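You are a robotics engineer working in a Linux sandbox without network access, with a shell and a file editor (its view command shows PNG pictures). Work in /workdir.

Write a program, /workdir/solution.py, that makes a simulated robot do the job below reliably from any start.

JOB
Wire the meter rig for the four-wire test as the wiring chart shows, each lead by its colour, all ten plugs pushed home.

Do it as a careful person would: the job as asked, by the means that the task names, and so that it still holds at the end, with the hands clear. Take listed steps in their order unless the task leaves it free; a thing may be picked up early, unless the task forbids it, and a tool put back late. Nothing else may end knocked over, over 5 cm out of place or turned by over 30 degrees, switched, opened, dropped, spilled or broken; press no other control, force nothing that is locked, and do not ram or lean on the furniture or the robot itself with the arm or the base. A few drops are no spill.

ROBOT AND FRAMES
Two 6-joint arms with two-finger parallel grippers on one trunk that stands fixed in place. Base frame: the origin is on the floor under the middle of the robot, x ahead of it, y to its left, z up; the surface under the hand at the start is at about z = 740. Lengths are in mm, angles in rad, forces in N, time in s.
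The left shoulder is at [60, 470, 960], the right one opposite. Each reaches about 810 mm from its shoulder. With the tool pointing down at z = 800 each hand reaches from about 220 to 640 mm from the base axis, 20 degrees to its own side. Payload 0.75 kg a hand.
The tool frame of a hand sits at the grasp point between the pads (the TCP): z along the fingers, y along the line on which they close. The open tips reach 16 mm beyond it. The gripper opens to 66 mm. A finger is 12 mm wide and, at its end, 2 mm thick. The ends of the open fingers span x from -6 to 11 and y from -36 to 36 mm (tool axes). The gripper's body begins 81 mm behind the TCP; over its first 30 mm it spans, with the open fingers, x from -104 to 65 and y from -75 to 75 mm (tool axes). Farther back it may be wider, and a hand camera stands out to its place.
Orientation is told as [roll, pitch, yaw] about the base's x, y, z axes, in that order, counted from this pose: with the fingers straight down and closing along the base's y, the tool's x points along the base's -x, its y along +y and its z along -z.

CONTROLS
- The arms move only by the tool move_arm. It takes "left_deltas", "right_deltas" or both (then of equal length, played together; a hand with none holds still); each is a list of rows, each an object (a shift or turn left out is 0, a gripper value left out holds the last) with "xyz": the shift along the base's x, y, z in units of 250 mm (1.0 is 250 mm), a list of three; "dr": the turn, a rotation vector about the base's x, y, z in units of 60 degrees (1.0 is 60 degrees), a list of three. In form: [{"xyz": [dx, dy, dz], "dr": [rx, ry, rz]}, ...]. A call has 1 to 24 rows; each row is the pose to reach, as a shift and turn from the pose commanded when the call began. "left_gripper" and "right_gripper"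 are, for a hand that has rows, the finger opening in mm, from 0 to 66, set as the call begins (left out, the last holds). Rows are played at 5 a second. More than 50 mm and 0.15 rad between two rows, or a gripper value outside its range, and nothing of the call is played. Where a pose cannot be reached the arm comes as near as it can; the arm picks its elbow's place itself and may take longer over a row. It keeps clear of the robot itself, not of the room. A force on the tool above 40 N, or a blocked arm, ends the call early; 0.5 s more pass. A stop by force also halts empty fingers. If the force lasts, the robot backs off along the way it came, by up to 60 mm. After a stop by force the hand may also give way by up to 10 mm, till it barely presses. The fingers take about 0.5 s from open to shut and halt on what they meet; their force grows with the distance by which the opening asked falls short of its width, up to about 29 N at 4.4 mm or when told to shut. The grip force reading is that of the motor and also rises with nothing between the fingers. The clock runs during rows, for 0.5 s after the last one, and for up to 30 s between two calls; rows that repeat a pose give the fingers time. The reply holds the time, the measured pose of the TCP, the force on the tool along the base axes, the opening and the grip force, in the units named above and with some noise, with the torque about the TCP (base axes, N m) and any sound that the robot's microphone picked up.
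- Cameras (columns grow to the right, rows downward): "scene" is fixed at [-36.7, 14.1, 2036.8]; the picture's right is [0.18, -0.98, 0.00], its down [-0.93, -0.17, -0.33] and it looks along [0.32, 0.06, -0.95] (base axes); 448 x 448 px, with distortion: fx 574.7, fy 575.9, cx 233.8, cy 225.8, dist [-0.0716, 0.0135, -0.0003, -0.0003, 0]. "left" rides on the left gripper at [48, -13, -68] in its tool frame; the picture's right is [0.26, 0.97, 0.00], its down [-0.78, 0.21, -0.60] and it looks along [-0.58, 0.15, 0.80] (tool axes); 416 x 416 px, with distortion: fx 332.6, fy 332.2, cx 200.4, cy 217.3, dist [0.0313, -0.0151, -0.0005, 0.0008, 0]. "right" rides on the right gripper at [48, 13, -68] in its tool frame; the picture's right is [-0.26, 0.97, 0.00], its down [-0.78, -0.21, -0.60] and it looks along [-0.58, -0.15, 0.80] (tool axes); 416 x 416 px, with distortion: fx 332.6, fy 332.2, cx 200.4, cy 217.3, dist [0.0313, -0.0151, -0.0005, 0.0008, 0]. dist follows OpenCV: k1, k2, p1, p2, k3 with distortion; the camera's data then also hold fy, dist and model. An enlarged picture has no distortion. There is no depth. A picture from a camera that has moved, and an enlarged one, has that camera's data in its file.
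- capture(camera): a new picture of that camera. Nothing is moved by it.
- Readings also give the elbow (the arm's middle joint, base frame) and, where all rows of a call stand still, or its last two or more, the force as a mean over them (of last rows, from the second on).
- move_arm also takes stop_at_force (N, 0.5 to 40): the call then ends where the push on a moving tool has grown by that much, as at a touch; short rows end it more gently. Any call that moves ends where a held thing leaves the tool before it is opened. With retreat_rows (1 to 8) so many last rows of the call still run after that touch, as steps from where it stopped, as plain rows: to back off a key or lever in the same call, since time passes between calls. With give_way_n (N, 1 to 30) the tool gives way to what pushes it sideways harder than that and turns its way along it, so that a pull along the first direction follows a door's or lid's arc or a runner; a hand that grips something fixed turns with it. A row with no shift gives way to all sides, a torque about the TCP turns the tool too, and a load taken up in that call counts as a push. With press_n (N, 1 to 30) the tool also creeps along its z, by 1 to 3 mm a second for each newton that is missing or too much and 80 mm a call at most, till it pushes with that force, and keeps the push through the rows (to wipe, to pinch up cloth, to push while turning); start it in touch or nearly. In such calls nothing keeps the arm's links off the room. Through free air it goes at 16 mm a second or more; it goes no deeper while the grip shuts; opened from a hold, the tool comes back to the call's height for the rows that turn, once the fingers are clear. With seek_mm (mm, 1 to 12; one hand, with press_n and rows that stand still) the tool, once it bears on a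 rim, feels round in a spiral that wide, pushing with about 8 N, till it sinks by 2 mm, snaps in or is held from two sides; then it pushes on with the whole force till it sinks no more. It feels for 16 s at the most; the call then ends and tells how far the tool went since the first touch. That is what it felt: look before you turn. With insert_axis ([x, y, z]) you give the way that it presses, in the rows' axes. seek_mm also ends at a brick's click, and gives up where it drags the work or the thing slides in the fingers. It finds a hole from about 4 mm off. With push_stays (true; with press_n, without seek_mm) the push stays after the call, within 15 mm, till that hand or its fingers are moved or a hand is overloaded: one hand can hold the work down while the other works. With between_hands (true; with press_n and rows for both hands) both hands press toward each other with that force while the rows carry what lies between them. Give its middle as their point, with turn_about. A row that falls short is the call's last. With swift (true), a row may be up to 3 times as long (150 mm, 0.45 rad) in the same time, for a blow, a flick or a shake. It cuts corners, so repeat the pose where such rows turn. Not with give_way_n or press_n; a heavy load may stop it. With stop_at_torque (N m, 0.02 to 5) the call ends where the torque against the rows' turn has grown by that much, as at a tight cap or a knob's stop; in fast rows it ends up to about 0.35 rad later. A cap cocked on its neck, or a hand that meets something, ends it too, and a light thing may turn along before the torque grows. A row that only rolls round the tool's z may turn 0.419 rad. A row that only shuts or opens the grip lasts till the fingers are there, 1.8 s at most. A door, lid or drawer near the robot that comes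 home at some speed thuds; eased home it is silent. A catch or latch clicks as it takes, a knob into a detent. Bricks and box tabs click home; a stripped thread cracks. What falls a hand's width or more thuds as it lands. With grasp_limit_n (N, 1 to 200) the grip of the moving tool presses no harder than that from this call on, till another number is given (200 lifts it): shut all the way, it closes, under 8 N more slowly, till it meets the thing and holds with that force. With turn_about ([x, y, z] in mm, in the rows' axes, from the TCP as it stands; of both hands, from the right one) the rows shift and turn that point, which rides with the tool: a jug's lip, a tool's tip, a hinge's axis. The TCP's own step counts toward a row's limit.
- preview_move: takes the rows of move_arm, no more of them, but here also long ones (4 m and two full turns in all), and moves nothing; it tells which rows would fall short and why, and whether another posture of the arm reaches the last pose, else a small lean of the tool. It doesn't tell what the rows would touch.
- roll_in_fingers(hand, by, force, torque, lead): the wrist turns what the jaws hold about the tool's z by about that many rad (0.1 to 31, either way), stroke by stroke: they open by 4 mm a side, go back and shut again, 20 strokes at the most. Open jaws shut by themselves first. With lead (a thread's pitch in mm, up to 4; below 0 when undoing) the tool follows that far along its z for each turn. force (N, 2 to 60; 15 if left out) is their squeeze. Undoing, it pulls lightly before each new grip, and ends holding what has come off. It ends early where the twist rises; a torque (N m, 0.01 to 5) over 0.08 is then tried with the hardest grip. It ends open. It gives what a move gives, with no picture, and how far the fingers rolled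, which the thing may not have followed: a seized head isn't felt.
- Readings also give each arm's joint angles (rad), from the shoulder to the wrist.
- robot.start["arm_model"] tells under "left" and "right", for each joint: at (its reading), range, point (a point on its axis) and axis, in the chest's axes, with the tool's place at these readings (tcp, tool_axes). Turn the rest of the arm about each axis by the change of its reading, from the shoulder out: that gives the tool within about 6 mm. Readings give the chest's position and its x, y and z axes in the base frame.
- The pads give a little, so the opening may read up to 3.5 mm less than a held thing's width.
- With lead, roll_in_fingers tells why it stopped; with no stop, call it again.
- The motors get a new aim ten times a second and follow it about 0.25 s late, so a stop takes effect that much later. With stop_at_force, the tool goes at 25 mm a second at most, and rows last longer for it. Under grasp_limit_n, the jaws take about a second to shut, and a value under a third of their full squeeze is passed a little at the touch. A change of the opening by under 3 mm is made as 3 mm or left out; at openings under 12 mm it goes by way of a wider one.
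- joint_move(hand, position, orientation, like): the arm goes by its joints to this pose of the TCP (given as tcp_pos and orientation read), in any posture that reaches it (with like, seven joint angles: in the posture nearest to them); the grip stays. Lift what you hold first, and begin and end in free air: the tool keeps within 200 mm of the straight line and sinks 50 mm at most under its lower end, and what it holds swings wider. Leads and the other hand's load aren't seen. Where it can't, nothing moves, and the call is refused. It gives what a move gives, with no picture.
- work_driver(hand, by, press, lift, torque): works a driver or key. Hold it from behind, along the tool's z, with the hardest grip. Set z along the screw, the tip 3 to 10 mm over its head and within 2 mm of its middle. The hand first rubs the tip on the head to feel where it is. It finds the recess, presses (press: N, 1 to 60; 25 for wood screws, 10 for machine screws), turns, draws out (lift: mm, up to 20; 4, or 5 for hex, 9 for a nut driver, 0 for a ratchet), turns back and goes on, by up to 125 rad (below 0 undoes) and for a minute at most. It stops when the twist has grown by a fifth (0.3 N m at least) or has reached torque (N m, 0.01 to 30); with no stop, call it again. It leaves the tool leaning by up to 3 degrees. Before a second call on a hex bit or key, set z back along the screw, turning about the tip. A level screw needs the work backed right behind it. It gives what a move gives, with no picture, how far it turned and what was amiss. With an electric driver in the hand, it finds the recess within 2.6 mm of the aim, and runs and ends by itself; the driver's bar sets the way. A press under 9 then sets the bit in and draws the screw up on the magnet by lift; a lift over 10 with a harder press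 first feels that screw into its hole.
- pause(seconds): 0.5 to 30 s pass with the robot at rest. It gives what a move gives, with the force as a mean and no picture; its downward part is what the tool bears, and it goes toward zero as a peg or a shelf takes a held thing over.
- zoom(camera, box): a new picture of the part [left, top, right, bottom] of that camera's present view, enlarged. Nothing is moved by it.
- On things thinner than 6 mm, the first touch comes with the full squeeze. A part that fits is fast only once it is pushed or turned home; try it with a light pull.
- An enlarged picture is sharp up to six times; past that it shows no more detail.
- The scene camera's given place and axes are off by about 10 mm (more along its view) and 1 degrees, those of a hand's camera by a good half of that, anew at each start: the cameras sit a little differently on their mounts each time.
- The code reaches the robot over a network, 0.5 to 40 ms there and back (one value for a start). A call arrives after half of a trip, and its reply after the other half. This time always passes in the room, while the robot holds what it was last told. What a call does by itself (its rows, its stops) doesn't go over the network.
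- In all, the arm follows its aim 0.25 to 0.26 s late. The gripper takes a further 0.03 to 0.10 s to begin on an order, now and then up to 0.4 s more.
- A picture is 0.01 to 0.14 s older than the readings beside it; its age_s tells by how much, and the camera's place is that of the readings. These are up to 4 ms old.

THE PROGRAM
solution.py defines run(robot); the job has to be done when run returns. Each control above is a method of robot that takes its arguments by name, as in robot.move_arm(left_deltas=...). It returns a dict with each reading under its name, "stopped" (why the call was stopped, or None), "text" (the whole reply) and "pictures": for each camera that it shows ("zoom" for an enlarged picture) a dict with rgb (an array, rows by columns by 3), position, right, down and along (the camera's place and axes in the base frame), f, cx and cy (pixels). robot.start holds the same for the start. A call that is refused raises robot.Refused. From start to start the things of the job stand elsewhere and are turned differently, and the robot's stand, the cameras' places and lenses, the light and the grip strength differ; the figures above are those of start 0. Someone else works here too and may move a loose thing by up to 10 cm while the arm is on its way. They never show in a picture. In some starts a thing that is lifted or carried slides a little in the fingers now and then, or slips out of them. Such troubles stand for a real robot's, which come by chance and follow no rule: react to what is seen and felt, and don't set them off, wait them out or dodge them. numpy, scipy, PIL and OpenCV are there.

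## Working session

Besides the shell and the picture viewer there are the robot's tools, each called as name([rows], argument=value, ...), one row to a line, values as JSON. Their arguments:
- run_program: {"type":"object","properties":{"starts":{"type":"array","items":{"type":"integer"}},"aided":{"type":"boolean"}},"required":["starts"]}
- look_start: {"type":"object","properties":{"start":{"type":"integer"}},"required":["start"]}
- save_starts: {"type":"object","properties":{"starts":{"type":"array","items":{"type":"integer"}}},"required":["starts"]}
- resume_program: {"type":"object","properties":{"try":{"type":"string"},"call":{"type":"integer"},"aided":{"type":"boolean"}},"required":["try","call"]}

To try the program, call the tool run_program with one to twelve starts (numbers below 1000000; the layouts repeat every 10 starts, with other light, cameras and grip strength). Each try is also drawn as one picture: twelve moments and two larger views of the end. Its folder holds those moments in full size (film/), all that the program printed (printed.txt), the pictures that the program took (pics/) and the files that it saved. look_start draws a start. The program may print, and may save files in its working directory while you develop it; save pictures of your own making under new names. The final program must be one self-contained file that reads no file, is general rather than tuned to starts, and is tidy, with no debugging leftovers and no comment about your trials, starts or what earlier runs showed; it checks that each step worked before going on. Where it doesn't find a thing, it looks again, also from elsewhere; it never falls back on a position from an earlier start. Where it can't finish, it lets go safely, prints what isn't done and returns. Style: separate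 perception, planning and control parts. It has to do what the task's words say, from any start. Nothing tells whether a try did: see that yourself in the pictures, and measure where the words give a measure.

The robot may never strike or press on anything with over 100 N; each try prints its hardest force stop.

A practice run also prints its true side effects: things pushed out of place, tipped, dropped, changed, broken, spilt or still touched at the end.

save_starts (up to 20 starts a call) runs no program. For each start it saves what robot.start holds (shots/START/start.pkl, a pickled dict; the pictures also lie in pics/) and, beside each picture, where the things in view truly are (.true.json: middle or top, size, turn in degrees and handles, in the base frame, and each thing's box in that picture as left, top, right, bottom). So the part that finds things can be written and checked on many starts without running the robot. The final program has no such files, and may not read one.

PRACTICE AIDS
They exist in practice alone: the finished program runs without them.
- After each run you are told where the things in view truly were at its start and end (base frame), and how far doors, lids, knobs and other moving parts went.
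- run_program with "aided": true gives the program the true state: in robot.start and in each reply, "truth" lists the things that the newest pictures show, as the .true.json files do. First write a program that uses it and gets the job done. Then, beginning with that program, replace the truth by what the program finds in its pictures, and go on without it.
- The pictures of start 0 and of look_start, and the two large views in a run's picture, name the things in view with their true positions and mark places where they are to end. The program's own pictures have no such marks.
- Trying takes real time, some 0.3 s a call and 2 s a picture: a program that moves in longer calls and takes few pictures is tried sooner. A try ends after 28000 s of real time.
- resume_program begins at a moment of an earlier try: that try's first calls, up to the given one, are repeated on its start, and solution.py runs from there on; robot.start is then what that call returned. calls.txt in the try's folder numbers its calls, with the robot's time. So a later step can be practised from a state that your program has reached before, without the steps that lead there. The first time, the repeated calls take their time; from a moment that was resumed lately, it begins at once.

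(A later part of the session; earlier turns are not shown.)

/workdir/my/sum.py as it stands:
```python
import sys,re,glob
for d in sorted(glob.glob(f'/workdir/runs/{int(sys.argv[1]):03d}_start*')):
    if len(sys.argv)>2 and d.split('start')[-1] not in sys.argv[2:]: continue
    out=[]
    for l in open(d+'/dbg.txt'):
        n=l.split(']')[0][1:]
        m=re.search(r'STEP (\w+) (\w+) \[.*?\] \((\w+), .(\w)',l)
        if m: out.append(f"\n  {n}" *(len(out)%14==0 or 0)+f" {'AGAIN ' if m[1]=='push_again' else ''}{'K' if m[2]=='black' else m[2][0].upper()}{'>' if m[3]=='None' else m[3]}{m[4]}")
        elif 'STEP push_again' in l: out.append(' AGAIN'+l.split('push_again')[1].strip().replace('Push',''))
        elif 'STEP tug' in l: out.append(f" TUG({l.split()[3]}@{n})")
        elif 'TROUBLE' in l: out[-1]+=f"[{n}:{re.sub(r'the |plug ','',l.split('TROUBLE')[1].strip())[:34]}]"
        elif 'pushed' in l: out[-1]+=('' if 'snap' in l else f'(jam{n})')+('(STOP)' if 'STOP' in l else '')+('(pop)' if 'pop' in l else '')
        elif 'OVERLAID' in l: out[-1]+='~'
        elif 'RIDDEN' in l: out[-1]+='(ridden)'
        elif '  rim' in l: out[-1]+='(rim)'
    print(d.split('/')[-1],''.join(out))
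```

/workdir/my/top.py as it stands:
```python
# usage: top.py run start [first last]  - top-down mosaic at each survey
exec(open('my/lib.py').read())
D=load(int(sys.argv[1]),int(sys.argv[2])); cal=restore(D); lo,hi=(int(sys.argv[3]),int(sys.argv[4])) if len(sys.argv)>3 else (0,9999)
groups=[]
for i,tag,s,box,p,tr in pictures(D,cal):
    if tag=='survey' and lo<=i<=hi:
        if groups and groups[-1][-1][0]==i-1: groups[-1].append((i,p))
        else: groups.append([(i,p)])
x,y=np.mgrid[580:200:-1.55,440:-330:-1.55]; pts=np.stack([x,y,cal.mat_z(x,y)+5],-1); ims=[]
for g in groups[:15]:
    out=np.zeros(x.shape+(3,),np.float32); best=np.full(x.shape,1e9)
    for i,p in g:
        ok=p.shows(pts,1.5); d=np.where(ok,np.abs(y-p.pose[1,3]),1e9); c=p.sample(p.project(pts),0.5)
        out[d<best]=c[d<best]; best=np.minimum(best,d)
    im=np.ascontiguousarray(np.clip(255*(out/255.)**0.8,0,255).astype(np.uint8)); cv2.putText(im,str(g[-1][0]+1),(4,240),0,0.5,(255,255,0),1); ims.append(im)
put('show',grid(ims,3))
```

run_program(starts=[22,29,21,28], aided=true)

```text
start 22: the program ran to its end; ended at 1709 s after 1720 calls; force stops 2, the hardest at 40 N; side effects: none; picture: runs/031_start22/film.png
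truly, at the start (base frame, mm): black patch lead middle [312.0, 97.0, 743.0]; black plug middle [408.0, 177.0, 746.0], turned -62.0 degrees; black plug middle [436.0, 120.0, 746.0], turned -71.0 degrees; red patch lead middle [280.0, -133.0, 742.0]; red plug middle [377.0, -53.0, 746.0], turned -66.0 degrees; red plug middle [404.0, -112.0, 746.0], turned -66.0 degrees; yellow patch lead middle [362.0, -91.0, 747.0]; yellow plug middle [486.0, -104.0, 746.0], turned -113.0 degrees; yellow plug middle [461.0, -163.0, 746.0], turned -113.0 degrees; green patch lead middle [337.0, 279.0, 742.0]; green plug middle [451.0, 331.0, 746.0], turned -80.0 degrees; green plug middle [462.0, 268.0, 746.0], turned -80.0 degrees; blue patch lead middle [296.0, 20.0, 743.0]; blue plug middle [414.0, 56.0, 746.0], turned -87.0 degrees; blue plug middle [420.0, -7.0, 746.0], turned -90.0 degrees
truly, at the end (base frame, mm): black patch lead middle [451.0, 94.0, 777.0]; black plug middle [502.0, -59.0, 774.0], turned -91.0 degrees; black plug middle [502.0, 265.0, 774.0], turned 91.0 degrees; red patch lead middle [382.0, 193.0, 757.0]; red plug middle [502.0, 225.0, 774.0], turned -90.0 degrees; red plug middle [502.0, 163.0, 774.0], turned -90.0 degrees; yellow patch lead middle [385.0, 86.0, 762.0]; yellow plug middle [502.0, 123.0, 774.0], turned -90.0 degrees; yellow plug middle [502.0, 61.0, 774.0], turned -91.0 degrees; green patch lead middle [470.0, -29.0, 774.0]; green plug middle [502.0, -121.0, 774.0], turned 90.0 degrees; green plug middle [502.0, 21.0, 774.0], turned 89.0 degrees; blue patch lead middle [448.0, -36.0, 764.0]; blue plug middle [502.0, -19.0, 774.0], turned 91.0 degrees; blue plug middle [502.0, -161.0, 774.0], turned 90.0 degrees; steel bridge middle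 [355.0, -485.0, 745.0], turned -86.0 degrees
Letting go, for the blue plug did not go into its socket.
Letting go, for the right hand cannot take the black plug.
Letting go, for the right hand cannot take the black plug.
Letting go, for the green plug did not go into its socket.
Letting go, for the green plug did not go into its socket.
Letting go, for the green plug did not go into its socket.
All ten plugs are home.
cpu 181

start 29: the program ran to its end; ended at 1066 s after 1118 calls; force stops 0; side effects: none; picture: runs/031_start29/film.png
truly, at the start (base frame, mm): black patch lead middle [316.0, 238.0, 743.0]; black plug middle [435.0, 198.0, 746.0], turned -122.0 degrees; black plug middle [398.0, 146.0, 746.0], turned -126.0 degrees; red patch lead middle [360.0, -71.0, 742.0]; red plug middle [485.0, -55.0, 746.0], turned -97.0 degrees; red plug middle [476.0, -118.0, 746.0], turned -97.0 degrees; yellow patch lead middle [282.0, -249.0, 742.0]; yellow plug middle [357.0, -149.0, 746.0], turned -52.0 degrees; yellow plug middle [397.0, -200.0, 746.0], turned -52.0 degrees; green patch lead middle [369.0, 305.0, 743.0]; green plug middle [498.0, 309.0, 746.0], turned -99.0 degrees; green plug middle [477.0, 252.0, 746.0], turned -104.0 degrees; blue patch lead middle [308.0, 37.0, 742.0]; blue plug middle [433.0, 54.0, 746.0], turned -97.0 degrees; blue plug middle [424.0, -10.0, 746.0], turned -97.0 degrees; steel bridge middle [355.0, -485.0, 745.0], turned -86.0 degrees
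truly, at the end (base frame, mm): black patch lead middle [450.0, 110.0, 770.0]; black plug middle [502.0, 265.0, 774.0], turned 90.0 degrees; black plug middle [502.0, -59.0, 774.0], turned -91.0 degrees; red patch lead middle [458.0, 112.0, 770.0]; red plug middle [502.0, 224.0, 774.0], turned -89.0 degrees; red plug middle [502.0, 163.0, 774.0], turned -89.0 degrees; yellow patch lead middle [386.0, 95.0, 765.0]; yellow plug middle [502.0, 61.0, 774.0], turned -94.0 degrees; yellow plug middle [502.0, 123.0, 774.0], turned -90.0 degrees; green patch lead middle [386.0, -46.0, 757.0]; green plug middle [502.0, 22.0, 774.0], turned -92.0 degrees; green plug middle [502.0, -121.0, 774.0], turned -90.0 degrees; blue patch lead middle [386.0, -89.0, 755.0]; blue plug middle [502.0, -19.0, 774.0], turned -90.0 degrees; blue plug middle [502.0, -161.0, 774.0], turned -90.0 degrees; steel bridge middle [355.0, -485.0, 745.0], turned -86.0 degrees
Letting go, for the green plug did not go into its socket.
All ten plugs are home.
cpu 102

start 21: the program ran to its end; ended at 1559 s after 1571 calls; force stops 4, the hardest at 40 N; side effects: none; picture: runs/031_start21/film.png
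truly, at the start (base frame, mm): black patch lead middle [334.0, 277.0, 742.0]; black plug middle [459.0, 277.0, 746.0], turned -105.0 degrees; black plug middle [443.0, 215.0, 746.0], turned -105.0 degrees; red patch lead middle [301.0, 11.0, 744.0]; red plug middle [430.0, -5.0, 746.0], turned -110.0 degrees; red plug middle [399.0, -61.0, 746.0], turned -112.0 degrees; yellow patch lead middle [334.0, -150.0, 742.0]; yellow plug middle [459.0, -162.0, 746.0], turned -110.0 degrees; yellow plug middle [436.0, -222.0, 746.0], turned -110.0 degrees; green patch lead middle [359.0, 362.0, 742.0]; green plug middle [479.0, 400.0, 746.0], turned -87.0 degrees; green plug middle [482.0, 336.0, 746.0], turned -87.0 degrees; blue patch lead middle [295.0, 38.0, 744.0]; blue plug middle [381.0, 127.0, 746.0], turned -57.0 degrees; blue plug middle [415.0, 76.0, 746.0], turned -61.0 degrees; wiring chart middle [755.0, 1.0, 873.0], turned -102.0 degrees
truly, at the end (base frame, mm): black patch lead middle [451.0, 146.0, 775.0]; black plug middle [502.0, 314.0, 774.0], turned 92.0 degrees; black plug middle [502.0, -8.0, 774.0], turned -92.0 degrees; red patch lead middle [386.0, 223.0, 756.0]; red plug middle [502.0, 275.0, 774.0], turned -90.0 degrees; red plug middle [502.0, 213.0, 774.0], turned -90.0 degrees; yellow patch lead middle [384.0, 151.0, 755.0]; yellow plug middle [502.0, 173.0, 774.0], turned -90.0 degrees; yellow plug middle [502.0, 111.0, 774.0], turned -90.0 degrees; green patch lead middle [435.0, 49.0, 768.0]; green plug middle [502.0, -70.0, 774.0], turned -91.0 degrees; green plug middle [502.0, 71.0, 774.0], turned -90.0 degrees; blue patch lead middle [407.0, -51.0, 765.0]; blue plug middle [502.0, 31.0, 774.0], turned -90.0 degrees; blue plug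 middle [502.0, -111.0, 774.0], turned -89.0 degrees; steel bridge middle [355.0, -435.0, 745.0], turned -86.0 degrees
Letting go, for the black plug lies under a lead that is plugged in.
Letting go, for the black plug did not go into its socket.
Clearing the hands, for the right arm was stopped: stopped in row 3 (right hand): the force on the tool passed its limit at 40 N (the readings are from after the stop); the commanded pose is now the measured one.
Letting go, for the black plug did not go into its socket.
Letting go, for the blue plug did not go into its socket.
All ten plugs are home.
cpu 149

start 28: the program ran to its end; ended at 1876 s after 1783 calls; force stops 1, the hardest at 40 N; side effects: none; picture: runs/031_start28/film.png
truly, at the start (base frame, mm): black patch lead middle [347.0, 202.0, 742.0]; black plug middle [462.0, 251.0, 746.0], turned -82.0 degrees; black plug middle [472.0, 188.0, 746.0], turned -82.0 degrees; red patch lead middle [316.0, -114.0, 742.0]; red plug middle [431.0, -62.0, 746.0], turned -80.0 degrees; red plug middle [441.0, -126.0, 746.0], turned -80.0 degrees; yellow patch lead middle [379.0, -222.0, 742.0]; yellow plug middle [504.0, -215.0, 746.0], turned -102.0 degrees; yellow plug middle [491.0, -277.0, 746.0], turned -102.0 degrees; green patch lead middle [371.0, 287.0, 742.0]; green plug middle [472.0, 361.0, 746.0], turned -69.0 degrees; green plug middle [495.0, 301.0, 746.0], turned -69.0 degrees; blue patch lead middle [284.0, 96.0, 742.0]; blue plug middle [410.0, 92.0, 746.0], turned -107.0 degrees; blue plug middle [391.0, 30.0, 746.0], turned -107.0 degrees; wiring chart middle [752.0, 120.0, 873.0], turned -81.0 degrees
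truly, at the end (base frame, mm): black patch lead middle [432.0, 96.0, 772.0]; black plug middle [502.0, -59.0, 774.0], turned 89.0 degrees; black plug middle [502.0, 265.0, 774.0], turned 90.0 degrees; red patch lead middle [424.0, 122.0, 757.0]; red plug middle [502.0, 163.0, 774.0], turned -91.0 degrees; yellow patch lead middle [385.0, 83.0, 757.0]; yellow plug middle [502.0, 123.0, 774.0], turned -90.0 degrees; yellow plug middle [502.0, 61.0, 774.0], turned -90.0 degrees; green patch lead middle [422.0, -23.0, 763.0]; green plug middle [502.0, -121.0, 774.0], turned -90.0 degrees; green plug middle [502.0, 21.0, 774.0], turned 90.0 degrees; blue patch lead middle [386.0, -85.0, 755.0]; blue plug middle [502.0, -19.0, 774.0], turned -90.0 degrees; blue plug middle [502.0, -161.0, 774.0], turned -90.0 degrees
Letting go, for the fingers do not get down to the green plug.
Letting go, for the fingers do not get down to the green plug.
Letting go, for the fingers do not get down to the green plug.
Letting go, for the fingers do not get down to the green plug.
Letting go, for something holds the left hand back.
Letting go, for something holds the left hand back.
Clearing the hands, for the left arm was stopped: stopped in row 3 (left hand): the force on the tool passed its limit at 40 N (the readings are from after the stop); the commanded pose is now the measured one.
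Letting go, for the black plug is not in the fingers.
Letting go, for the pictures do not agree on how the black plug lies.
Letting go, for the pictures do not agree on how the black plug lies.
Letting go, for the pictures do not agree on how the black plug lies.
Letting go, for the pictures do not agree on how the black plug lies.
Letting go, for the pictures do not agree on how the black plug lies.
Letting go, for the pictures do not agree on how the black plug lies.
Letting go, for the pictures do not agree on how the black plug lies.
Letting go, for the fingers shut to 13.4 mm instead of on the black plug.
Letting go, for the black plug did not go into its socket.
All ten plugs are home.
cpu 209
```

```bash
cd /workdir; python3 my/sum.py 031; python3 my/top.py 031 22 100 900
```

```text
031_start21 
  130 K>l K>l R1l R2l B>l B9r B6l~ G>l K>l~[528:black lies under a lead that is pl] G>l G8r G5l Y>r Y3l~
  835 Y>r Y4l TUG(black@966) K>l K7r[1079:black did not go into its socket][1083:2 right arm was stopped: stopped i] K0l[1153:black did not go into its socket] K>l~ B6l B9r[1298:blue did not go into its socket] B9r K>l K7r K0l
031_start22 
  130 K>l B>l Y>r~ Y3l Y>r Y4l K>l K>l R1l R2l G>l B>l K>l G>l
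  746 K>l B6r B9r[873:blue did not go into its socket] B9r K7r[975:right hand cannot take black plug] K7r[993:right hand cannot take black plug] K>l K7r K0l G>l G8r[1256:green did not go into its socket] G8r[1299:green did not go into its socket] G8r(jam1372)(STOP)(jam1403)(jam1436) AGAINgreen 8 right(jam1498)(jam1524)(STOP) AGAINgreen 8 right G5l~[1607:green did not go into its socket] G5l~
031_start28 
  134 K>l K>l~ R1l R2l B9r B6l G>l G>l G8r G5l[618:fingers do not get down to green p] G5l[645:fingers do not get down to green p] G5l[672:fingers do not get down to green p] G5l[701:fingers do not get down to green p] TUG(green@772)[790:something holds left hand back]
  805 G5l K>l~[896:something holds left hand back][903:2 left arm was stopped: stopped in] K7r[938:black is not in fingers] Y>r Y3l Y>r Y4l~ K7r[1166:pictures do not agree on how black] K7r[1192:pictures do not agree on how black] TUG(black@1242) K7r[1298:pictures do not agree on how black] K7r[1323:pictures do not agree on how black] K7r[1346:pictures do not agree on how black] K>l[1370:pictures do not agree on how black] TUG(black@1420) K7r[1475:pictures do not agree on how black] K7r[1501:fingers shut to 13.4 mm instead of] K7r[1547:black did not go into its socket] K7r K0l AGAINred 2 left(jam1746)
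031_start29 
  130 G>l~ K>l K>l R1l~ R2l~ Y>r B9r B6l K0l(rim) K7r G>l G8r G5l~(ridden)[842:green did not go into its socket] G5l~
  927 Y>r Y3l Y4l
```

View /workdir/my/show.png

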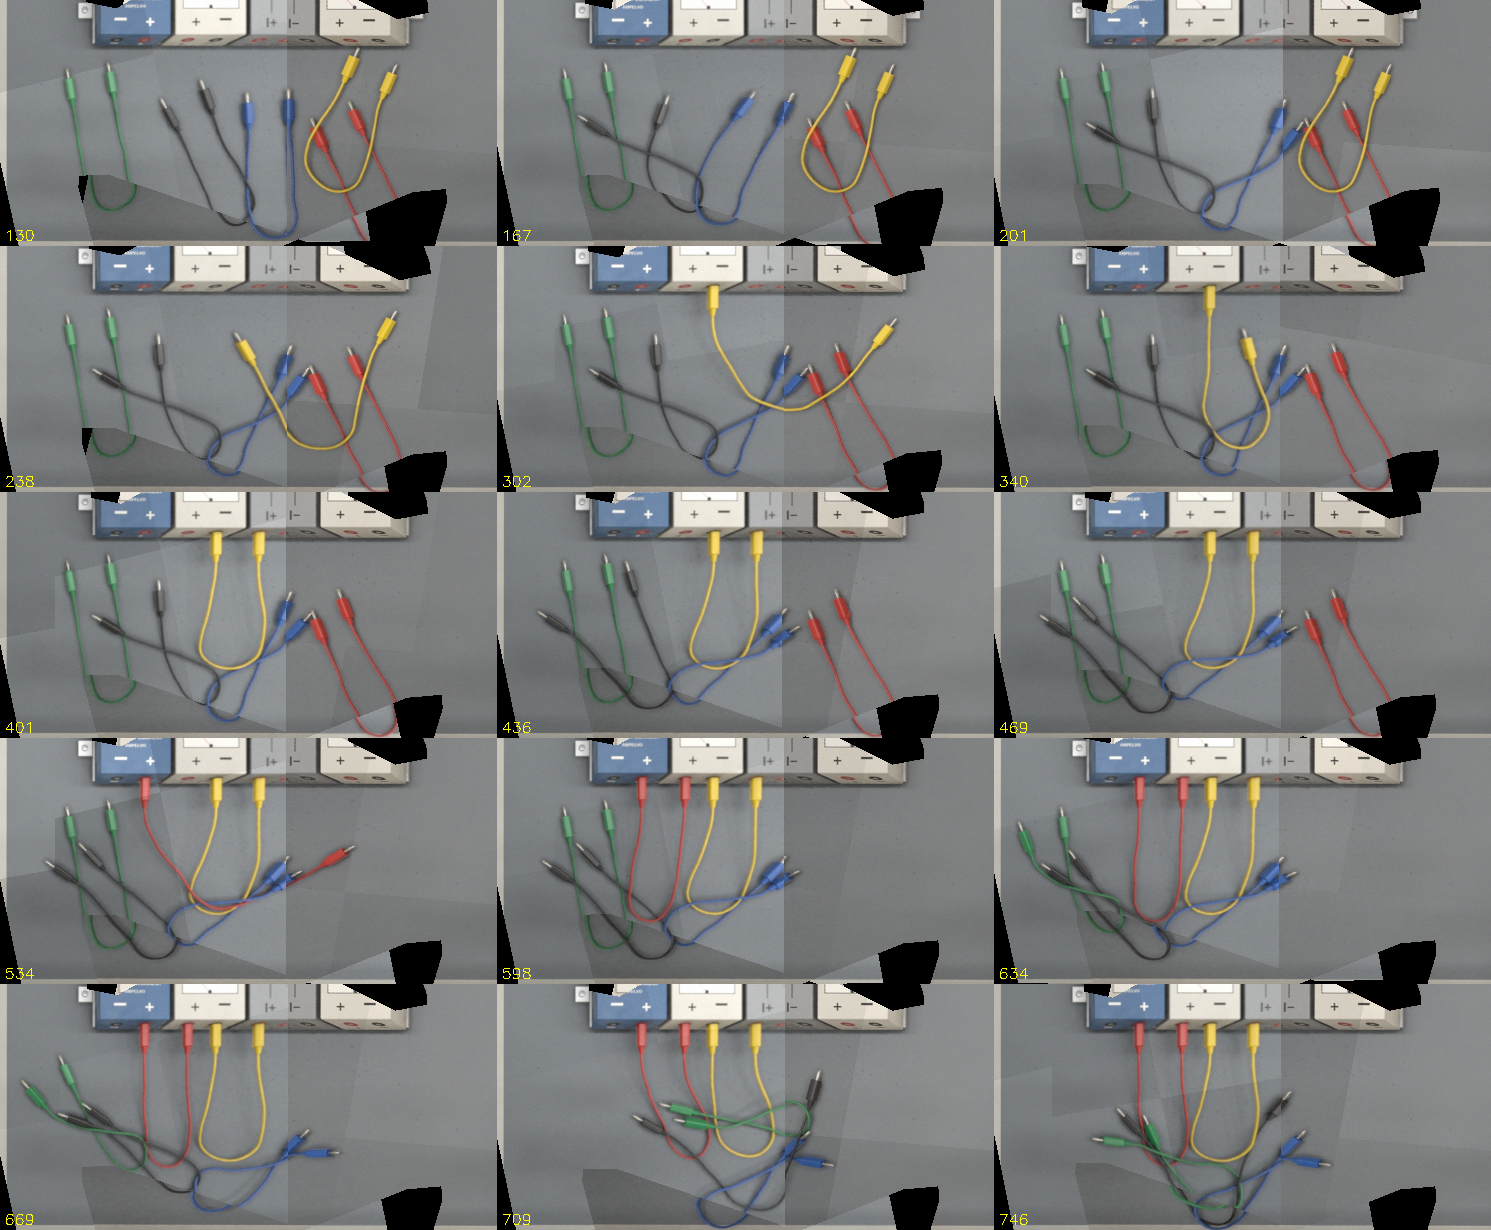

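```bash
cd /workdir && wc -l src/* && cat final.sh build.sh
```

```text
    40 src/00_head.py
   131 src/10_geometry.py
   165 src/20_edges.py
   144 src/22_models.py
    93 src/24_rig.py
   139 src/30_calibration.py
   267 src/40_mat.py
    28 src/42_cords.py
    38 src/43_chart.py
   312 src/45_plan.py
   182 src/50_hand.py
   186 src/60_bench.py
   408 src/70_work.py
    17 src/80_run.py
  2150 total
#!/bin/bash
# builds the final solution.py: src without the debug lines
cd /workdir
python3 - <<'Q'
import glob,re,ast
text='\n\n\n'.join(open(f).read().strip('\n') for f in sorted(glob.glob('src/*.py')))+'\n'
text=re.sub(r'^ *debug\w*\(.*\n','',text,flags=re.M)
assert 'debug' not in text and 'DEG' not in text
ast.parse(text); open('solution.py','w').write(text)
print(len(text.splitlines()),'lines; longest',max(map(len,text.splitlines())))
Q
#!/bin/bash
# usage: build.sh [extra files appended after src]
cd /workdir
python3 - "$@" <<'P'
import glob,sys
parts=[open(f).read().strip('\n') for f in sorted(glob.glob('src/*.py'))+sys.argv[1:]]
open('solution.py','w').write('\n\n\n'.join(parts)+'\n')
P
python3 -c "import ast;ast.parse(open('/workdir/solution.py').read())" && wc -l solution.py
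```

```bash
cd /workdir && cat src/70_work.py src/80_run.py
```

```text
# ======================================================================
# Control: pushing a plug into a socket
# ======================================================================


class Insertion:
    """One hand's try at putting the plug that it holds into a socket.

    The arm is soft and gives under the push, and a plug that is askew by two degrees jams.
    """

    BORE_DEPTH, DETENT, SAG = 6.5, 3.5, 0.4
    RIM_PUSH, USUAL_PUSH, HARDEST_PUSH, SWAY, BOB = 9.0, 16.0, 22.0, 4.0, 1.2
    HIGHEST_READING, LONGEST_LEAD = 35.0, 72.0

    def __init__(self, hand, held, seat, axes):
        self.hand, self.held, self.seat, self.axes = hand, held, shifted(seat, -self.SAG * Z), axes
        self.tip, self.pin, self.axis = apply(held, PLUG_TIP), apply(held, 0.5 * PLUG_TIP), axes[:, 0]
        self.pinch = apply(held, apply(inverse(held), FINGERTIP) * X)
        slanted = axes.T @ (self.axis + 0.45 * unit((seat[:3, 3] - hand.model.kinematics.points[0]) * (X + Y)))
        self.slant = slanted[1] / slanted[0]

    def place(self, point):
        """Where a point of the tool frame is from the mouth of the socket, along the rig's axes."""
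        return self.axes.T @ (apply(self.hand.pose, point) - self.seat[:3, 3])

    def give(self, point):
        return self.axes.T @ self.hand.compliance(point, self.hand.pose)[:3] @ self.axes

    def leaning(self, depth):
        """The tool pose with the pin's tip at that depth, leaned so that the push will set it straight."""
        push = self.USUAL_PUSH * self.axes @ (1.0, self.slant, 0.0)
        twist = self.hand.compliance(self.tip, self.seat @ inverse(self.held))[3:] @ push
        at_tip = pose_of(turn(twist) @ self.seat[:3, :3], self.seat[:3, 3] + depth * self.axis)
        return along(at_tip, -PIN_LENGTH) @ inverse(self.held)

    def line_up(self):
        self.hand.move(self.leaning(-20.0))
        for out in (13.0, 7.0, 2.0):
            self.hand.slide(-self.axes @ (self.place(self.tip) + out * X), self.tip)

    def enter(self):
        """Feel the tip into the socket; returns the force reading of free travel, or None if it meets the rim."""
        hand, give, first = self.hand, self.give(self.tip)[:, 0], self.place(self.tip)[0]
        command, trim, free = np.zeros(3), np.zeros(3), [hand.force]
        for _ in range(20):
            place = self.place(self.tip)
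            force = max(0.0, command[0] - place[0] + first) / give[0]
            debug(f'   enter {place[0] - PIN_LENGTH:.1f} N {force:.1f}', place[1:], hand.force, debug_truth(hand))
            if place[0] > self.BORE_DEPTH:
                return np.mean(free[-3:], axis=0)
            if place[0] < 1.5:
                free.append(hand.force)
            trim[1:] -= 0.6 * place[1:] * (force < 2.0)
            advance = max(2.0, 0.8 * give[0] * (force > 1.0))
            wanted = np.r_[command[0] + advance, give[1:] * (force + 0.5 * advance / give[0])] + trim
            if force > self.RIM_PUSH or hand.press(self.axes @ (wanted - command)):
                break
            command = wanted
        debug('  rim')
        return None

    def drive(self, free, level, most_stalls=13):
        """Push harder and harder with the plug level, then sway and bob till it runs true; returns whether it snapped in."""
        hand, give, stalls = self.hand, self.give(self.pin), 0
        hand.has_heard("snap")
        for _ in range(40):
            force = self.axes.T @ (free - hand.force)
            high = self.place(self.pinch)[2] - level + self.BOB * np.sin(0.5 * stalls)
            debug(f'   push {self.place(self.tip)[0] - PIN_LENGTH:.1f} N {force[0]:.1f}', np.r_[force[1:], self.place(self.pinch)[2], high], hand.force, round(hand.lead), hand.heard, debug_truth(hand))
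            if "snap" in hand.heard or stalls > most_stalls or abs(high) > 4.0:
                break
            room = min(self.HARDEST_PUSH - force[0], self.HIGHEST_READING - np.linalg.norm(hand.force),
                       (self.LONGEST_LEAD - hand.lead) / 3.0)
            stalls += bool(stalls or room < 2.0)
            more, aside = min(0.7 * room, 1.5), self.slant * force[0] + self.SWAY * np.sin(stalls) - force[1]
            shift = self.axes @ give @ (more, self.slant * more + np.clip(0.7 * aside, -3.5, 3.5), 0.0)
            sink = np.clip(1.8 * high, -1.5 * (force[0] > 13.0), 2.5)
            if hand.press(shift - sink * Z):
                break
        debug('  pushed', f'N {force[0]:.1f}', hand.force, np.linalg.norm(hand.force).round(1), hand.heard, 'bend', hand.angles[2].round(2), 'sways', stalls, hand.reply['stopped'] and 'STOP')
        hand.unload(self.pin)
        return hand.has_heard("snap")

    def regrip(self):
        """Let the plug right itself in the socket and take it anew; returns the free force reading and the pinch's height."""
        hand, depth = self.hand, min(self.place(self.tip)[0], PIN_LENGTH - self.DETENT)
        hand.grip(PICK_GAP)
        hand.relax()
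        hand.move(self.leaning(depth - 8.0))
        for back in (5.0, 2.0, 0.0):
            hand.slide(self.axes @ ((depth - back) * X - self.place(self.tip)), self.tip)
        free = hand.force
        hand.grip(0.0, rows=4)
        return free, self.place(self.pinch)[2]

    def push_home(self, free=None):
        """Push the plug on from part way in; returns whether it snapped in."""
        if free is not None and self.drive(free, np.clip(1.3 - 1.06 * self.hand.angles[2], -0.8, 0.2)):
            return True
        for lower in (0.0, 0.7):
            free, level = self.regrip()
            if self.hand.holds_plug and self.drive(free, level - lower):
                return True
        return False

    def pull_out(self):
        """Draw the plug straight back, clear of the socket; returns whether it came."""
        hand = self.hand
        hand.unload(self.tip)
        while self.place(self.tip)[0] > 4.0:
            if (np.linalg.norm(hand.force) > self.HIGHEST_READING - 6.0 or hand.lead > self.LONGEST_LEAD - 10.0
                    or hand.press(self.axes @ (self.give(self.tip) @ (-1.5, -1.5 * self.slant, 0.0) - X))):
                hand.unload(self.tip)
                return False
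        hand.relax()
        hand.slide(-self.axes @ (self.place(self.tip) + 28.0 * X), self.tip, pace=6.0)
        return True


# ======================================================================
# Control: the job
# ======================================================================


class Wirer:
    """Takes the plugs to their sockets, one checked step at a time."""

    LIFT, LANE = 58.0, 85.0
    ORBITS = (0.5, 0.0, -0.45, 0.15)
    AIMS = ((0.0, 0.0), (0.0, -0.6), (1.5, 0.0), (-1.5, 0.0), (0.0, 1.4), (0.0, -1.8))
    CORD_DRAG, PLUG_DRAG = 14.0, 40.0
    MOST_STEPS, MOST_FAILURES, MOST_TUGS, MOST_PUSHES = 70, 4, 10, 3

    def __init__(self, bench, wiring):
        self.bench, self.wiring, self.calibration = bench, wiring, bench.calibration
        self.planner = Planner(bench.calibration, wiring, bench.seated)
        self.pushes, self.missed = Counter(), 0

    def grasp(self, hand, plug, view=None):
        found = self.planner.grasp(hand.side, plug, view)
        if not found:
            raise Trouble(f"the {hand.side} hand cannot take the {plug.colour} plug")
        return found[0]

    def approach(self, hand, plug):
        """Hover over a loose plug until two pictures agree on how it lies; returns it and the last view."""
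        pictures, grasp = [], self.grasp(hand, plug)
        for orbit in self.ORBITS:
            hand.travel(self.planner.hover(hand.side, plug, grasp, orbit), gap=WIDE_GAP)
            seen, view = self.bench.look_again(hand, plug)
            if not seen:
                continue
            pictures.append(view.picture)
            exact = fit_lying_plug(pictures[-2:], seen) if len(pictures) > 1 else None
            if exact:
                return exact, view
            found = self.planner.grasp(hand.side, seen)
            plug, grasp = (seen, found[0]) if found else (plug, grasp)
        raise Trouble(f"the pictures do not agree on how the {plug.colour} plug lies")

    def lower(self, hand, tool, gap):
        """Lower the open fingers to a tool pose; returns whether they got there."""
        place = apply(tool, FINGERTIP)
        hand.move(shifted(tool, 60.0 * Z), shifted(tool, 40.0 * Z), gap=gap, hold=1)
        hand.move(shifted(tool, 22.0 * Z))
        for up in (12.0, 4.0, 0.0):
            hand.slide(place + up * Z - apply(hand.pose, FINGERTIP), FINGERTIP)
            debug_if(apply(hand.pose, FINGERTIP)[2] > place[2] + up + 3.0, '  high', up, apply(hand.pose, FINGERTIP)[2] - place[2] - up, hand.force)
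            if apply(hand.pose, FINGERTIP)[2] > place[2] + up + 5.5:
                return False
        way = hand.bring(FINGERTIP, place, 1.3, tries=2)
        debug('  down', way, hand.force)
        return np.linalg.norm(way) <= 3.5

    def close_on(self, hand, colour, tool):
        """Take hold of a plug."""
        if not self.lower(hand, tool, PICK_GAP):
            raise Trouble(f"the fingers do not get down to the {colour} plug")
        hand.grip(0.0, rows=4)
        debug('  gap', hand.gap)
        if not hand.holds_plug:
            raise Trouble(f"the fingers shut to {hand.gap:.1f} mm instead of on the {colour} plug")

    def lift(self, hand, plug, way):
        """Raise a plug that has just been gripped, first drawing it along the mat from under what is over it."""
        way = max(way, self.planner.way_from_under_plugs(plug), key=np.linalg.norm)
        if way.any():
            hand.slide(4.0 * Z)
            hand.slide(way, pace=7.0)
        hand.slide((self.LIFT - 4.0 * way.any()) * Z, hold=1)

    def carry(self, hand, held, goal):
        """Take the plug to a pose by way of the lane before the rig, high enough to clear all plugs."""
        rig, route = self.calibration.rig, []
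        for pose in (hand.pose @ held, goal):
            ahead, _, up = apply(inverse(rig), pose[:3, 3])
            way = min(0.0, -self.LANE - ahead), 0.0, RIG_FOOT + BODY_HALF + self.LIFT - up
            route.append(shifted(pose, rig[:3, :3] @ way))
        above = shifted(goal, (route[1][2, 3] - goal[2, 3]) * Z)
        hand.move(*(pose @ inverse(held) for pose in (*route, above, goal)), pace=18.0, hold=1, most_drag=self.PLUG_DRAG)

    def withdraw(self, hand, distance=55.0):
        """Open the fingers a little and draw them back along themselves."""
        hand.grip(PICK_GAP)
        hand.relax()
        hand.slide(-15.0 * hand.pose[:3, 2], pace=8.0)
        hand.move(shifted(hand.pose, (distance - 15.0) * Z), hold=1)

    def lay_down(self, hand, held, place):
        self.carry(hand, held, shifted(place, 22.0 * Z))
        middle = apply(held, PLUG_MIDDLE)
        for up in (10.0, 2.0):
            hand.slide(apply(place, PLUG_MIDDLE) + up * Z - apply(hand.pose, middle), middle)
        self.withdraw(hand, Planner.HOVER)

    def leave_in(self, hand, socket, snapped):
        """Let go of a plug in a socket; one that has not just snapped in is looked at."""
        colour = self.wiring[socket]
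        if snapped:
            self.bench.seated[socket] = 0.0
            self.bench.snapped.add(socket)
            self.planner.forgive(colour)
        self.withdraw(hand)
        if not snapped:
            self.bench.see_socket(hand, socket, colour)

    def finish(self, insertion, socket, free=None):
        """Push home a plug that is part way in, or else draw it out; returns whether the hand has left it in."""
        snapped = insertion.push_home(free)
        if not snapped and insertion.hand.holds_plug and insertion.pull_out():
            self.bench.seated.pop(socket, None)
            return False
        self.leave_in(insertion.hand, socket, snapped)
        return True

    def plug_in(self, hand, socket, held):
        """Carry the held plug to its socket and push it home; returns None then, else how it is held."""
        axes = self.calibration.rig[:3, :3]
        for aim in (None, *self.AIMS):
            seen, ridden = self.bench.see_held(hand, self.wiring[socket], held)
            debug_if(ridden, '  RIDDEN')
            seat = None if seen is None or ridden else self.planner.seat(hand.side, socket, seen)
            held = held if seen is None else seen
            if seat is None:
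                break
            if aim is None:
                self.carry(hand, held, along(seat, -46.0))
                continue
            insertion = Insertion(hand, held, shifted(seat, axes[:, 1:] @ aim), axes)
            insertion.line_up()
            free = insertion.enter()
            if free is not None:
                return None if self.finish(insertion, socket, free) else held
            insertion.pull_out()
        return held

    def had_better_tug(self, colour, cover):
        """Whether lifting a covered plug would strain a lead that is plugged in, and its cord is still to be tried."""
        return (any(self.planner.is_anchored(other) for other in (cover.front | cover.rear) - {colour})
                and self.planner.failures(colour) < self.MOST_FAILURES and len(self.planner.pinched) < self.MOST_TUGS // 2)

    def take_step(self, hand, step):
        """Pick a loose plug up, and plug it in or lay it down elsewhere."""
        colour = step.plug.colour
        plug, view = self.approach(hand, step.plug)
        grasp = self.grasp(hand, plug, view)
        tool, cover = plug.pose @ tool_on_plug(grasp), view.cover(plug)
        way = self.planner.way_from_under_cords(hand.side, tool, plug, cover)
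        debug('  grasp', np.degrees(grasp[:2]), float(grasp[2]), grasp[3], pose_step(plug.pose) * DEG, 'OVERLAID' * bool(cover.front or cover.rear), cover, way)
        if way is None and self.had_better_tug(colour, cover):
            self.planner.setbacks[colour, hand.side] += self.MOST_FAILURES
            raise Trouble(f"the {colour} plug lies under a lead that is plugged in")
        self.close_on(hand, colour, tool)
        held = squared(inverse(hand.pose) @ plug.pose)
        self.planner.note_moved(colour)
        self.lift(hand, plug, np.zeros(3) if way is None else way)
        if step.socket is None:
            seen, _ = self.bench.see_held(hand, colour, held)
            held = held if seen is None else seen
        else:
            held = self.plug_in(hand, step.socket, held)
            if held is None:
                return
        place = self.planner.resting_place(step, held, hand.pose, self.bench.loose, self.bench.views)
        if place is None:
            raise Trouble(f"there is no place to lay the {colour} plug down")
        debug('  lay', pose_step(place) * DEG)
        self.lay_down(hand, held, place)
        if step.socket is not None:
            raise Trouble(f"the {colour} plug did not go into its socket")

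    def push_again(self, hand, push):
        """Take hold of a plug that stands out of its socket and push it home, or else put it in anew."""
        socket, colour = push.socket, self.wiring[push.socket]
        self.pushes[socket] += 1
        held = inverse(tool_on_plug(PLAIN_GRASP))
        seat = self.planner.seat(hand.side, socket, held)
        if seat is None:
            raise Trouble(f"the {hand.side} hand cannot reach the {colour} plug in its socket")
        insertion = Insertion(hand, held, seat, self.calibration.rig[:3, :3])
        tool = insertion.leaning(PIN_LENGTH - self.bench.seated[socket])
        hand.travel(shifted(tool, Planner.HOVER * Z))
        self.close_on(hand, colour, tool)
        if socket in self.bench.snapped:
            self.leave_in(hand, socket, insertion.drive(*insertion.regrip(), most_stalls=3))
        elif not self.finish(insertion, socket) and self.plug_in(hand, socket, held) is not None:
            raise Trouble(f"the {colour} plug did not go home")

    def tug(self, hand, tug):
        """Draw a plug into the open by its cord, as far as it comes with ease."""
        self.planner.forgive(tug.colour)
        hand.travel(shifted(tug.pinch, Planner.HOVER * Z))
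        self.lower(hand, tug.pinch, CORD_GAP)
        hand.grip(0.0, rows=4)
        debug('  gap', hand.gap)
        raised = shifted(hand.pose, (-20.0, 0.0, 50.0))
        hand.move(raised, shifted(tug.goal, 50.0 * Z), shifted(tug.goal, 15.0 * Z), pace=6.0, most_drag=self.CORD_DRAG)
        self.withdraw(hand, Planner.HOVER)

    def let_go(self, hand):
        """Leave in its socket or put down on the mat whatever is still held, and raise the hand."""
        hand.relax()
        ahead, aside, up = apply(inverse(self.calibration.rig) @ hand.pose, FINGERTIP)
        if hand.holds_plug:
            socket = np.argmin(np.abs(np.subtract(SOCKET_Y, aside)))
            if ahead > -BODY_LENGTH and np.hypot(aside - SOCKET_Y[socket], up) < BODY_HALF:
                return self.leave_in(hand, socket, snapped=False)
            if up > RIG_FOOT + 14.0:
                with suppress(Trouble):
                    hand.slide(min(0.0, -self.LANE - ahead) * self.calibration.rig[:3, 0])
                    hand.slide((RIG_FOOT + 10.0 - up) * Z)
        self.withdraw(hand, Planner.HOVER)
        for _ in range(3):  # a cord that has caught round the fingers drops off only as they rise
            if hand.pose[2, 3] < TABLE_Z + 180.0 and self.planner.bend(hand.side, shifted(hand.pose, 35.0 * Z)) > 0.4:
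                hand.move(shifted(hand.pose, 35.0 * Z))

    def empty_sockets(self):
        return [socket for socket in range(len(self.wiring)) if socket not in self.bench.seated]

    def to_push_again(self):
        return [socket for socket in self.bench.seated
                if not self.bench.is_home(socket) and self.pushes[socket] < self.MOST_PUSHES]

    def choose(self):
        """The method to go on with, the lead it deals with and its plan; None if there is none."""
        bench, planner = self.bench, self.planner
        for socket in self.to_push_again():
            return self.push_again, self.wiring[socket], Push(socket, planner.servers(socket)[0])
        empty = self.empty_sockets()
        colours = {self.wiring[socket] for socket in empty}
        if not empty:
            return None
        for look in (bench.survey, bench.search):
            debug_tag(look.__name__)
            look(colours)
            debug('loose', *(f'{p.colour[:3]}({middle_of(p)[0]:.0f},{middle_of(p)[1]:.0f},{np.degrees(heading_of(p.pose)):.0f};{p.score:.2f})' for p in bench.loose))
            seen = Counter(plug.colour for plug in bench.loose if plug.score >= SURE_SCORE)
            missed = (Counter(self.wiring[socket] for socket in empty) - seen).total()
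            if look == bench.survey and missed > self.missed:
                continue
            crossings = sum((view.crossings() for view in bench.views), Counter())
            debug('cross', {f'{a[:3]}>{b[:3]}': int(n - crossings[b, a]) for (a, b), n in crossings.items() if n - crossings[b, a] > 8})
            self.missed, step = missed, planner.next_step(bench.loose, crossings)
            if step and planner.failures(step.plug.colour) < self.MOST_FAILURES:
                return self.take_step, step.plug.colour, step
        bench.inspect(empty, self.wiring)
        if self.empty_sockets() != empty:
            return self.choose()
        traces = trace_cords([view.picture for view in bench.views], self.calibration)
        for colour in sorted(colours, key=lambda colour: -planner.failures(colour)):
            tug = len(planner.pinched) < self.MOST_TUGS and planner.tug(colour, bench.loose, traces)
            if tug:
                return self.tug, colour, tug
        return step and (self.take_step, step.plug.colour, step)

    def go_on(self):
        """Take the next step; returns whether there was one."""
        popped = any([hand.has_heard("pop") for hand in self.bench.hands.values()])
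        if popped or not (self.empty_sockets() or self.to_push_again()):
            debug_tag('inspect')
            self.bench.inspect(list(self.bench.seated), self.wiring)
        choice = self.choose()
        if not choice:
            return False
        method, colour, plan = choice
        debug('STEP', method.__name__, colour, *((middle_of(plan.plug)[:2].round(), plan[1:]) if isinstance(plan, Step) else plan if isinstance(plan, Push) else (plan.side, pose_step(plan.pinch)[:2].round(), pose_step(plan.goal)[:2].round())))
        debug_tag('step')
        hand = self.bench.hands[plan.side]
        try:
            method(hand, plan)
        except Trouble as trouble:
            debug('TROUBLE', trouble)
            print(f"Letting go, for {trouble}.")
            self.planner.setbacks[colour, plan.side] += 1
            self.let_go(hand)
        self.bench.park(hand)
        return True

    def wire(self):
        for _ in range(self.MOST_STEPS):
            try:
                if not self.go_on():
                    return
            except Trouble as trouble:
                debug('TROUBLE2', trouble)
                print(f"Clearing the hands, for {trouble}.")
                self.bench.clear_hands()
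def run(robot):
    bench = Bench(robot)
    debug_keep(bench)
    try:
        bench.calibrate()
        wiring = bench.read_wiring()
    except Trouble as trouble:
        bench.clear_hands()
        print(f"Not done: no lead is plugged in, for {trouble}.")
        return
    Wirer(bench, wiring).wire()
    bench.clear_hands()
    undone = [socket for socket in range(len(wiring)) if not bench.is_home(socket)]
    for socket in undone:
        print(f"Not done: no {wiring[socket]} plug is known to be home in socket {socket + 1} from the left.")
    if not undone:
        print("All ten plugs are home.")
```

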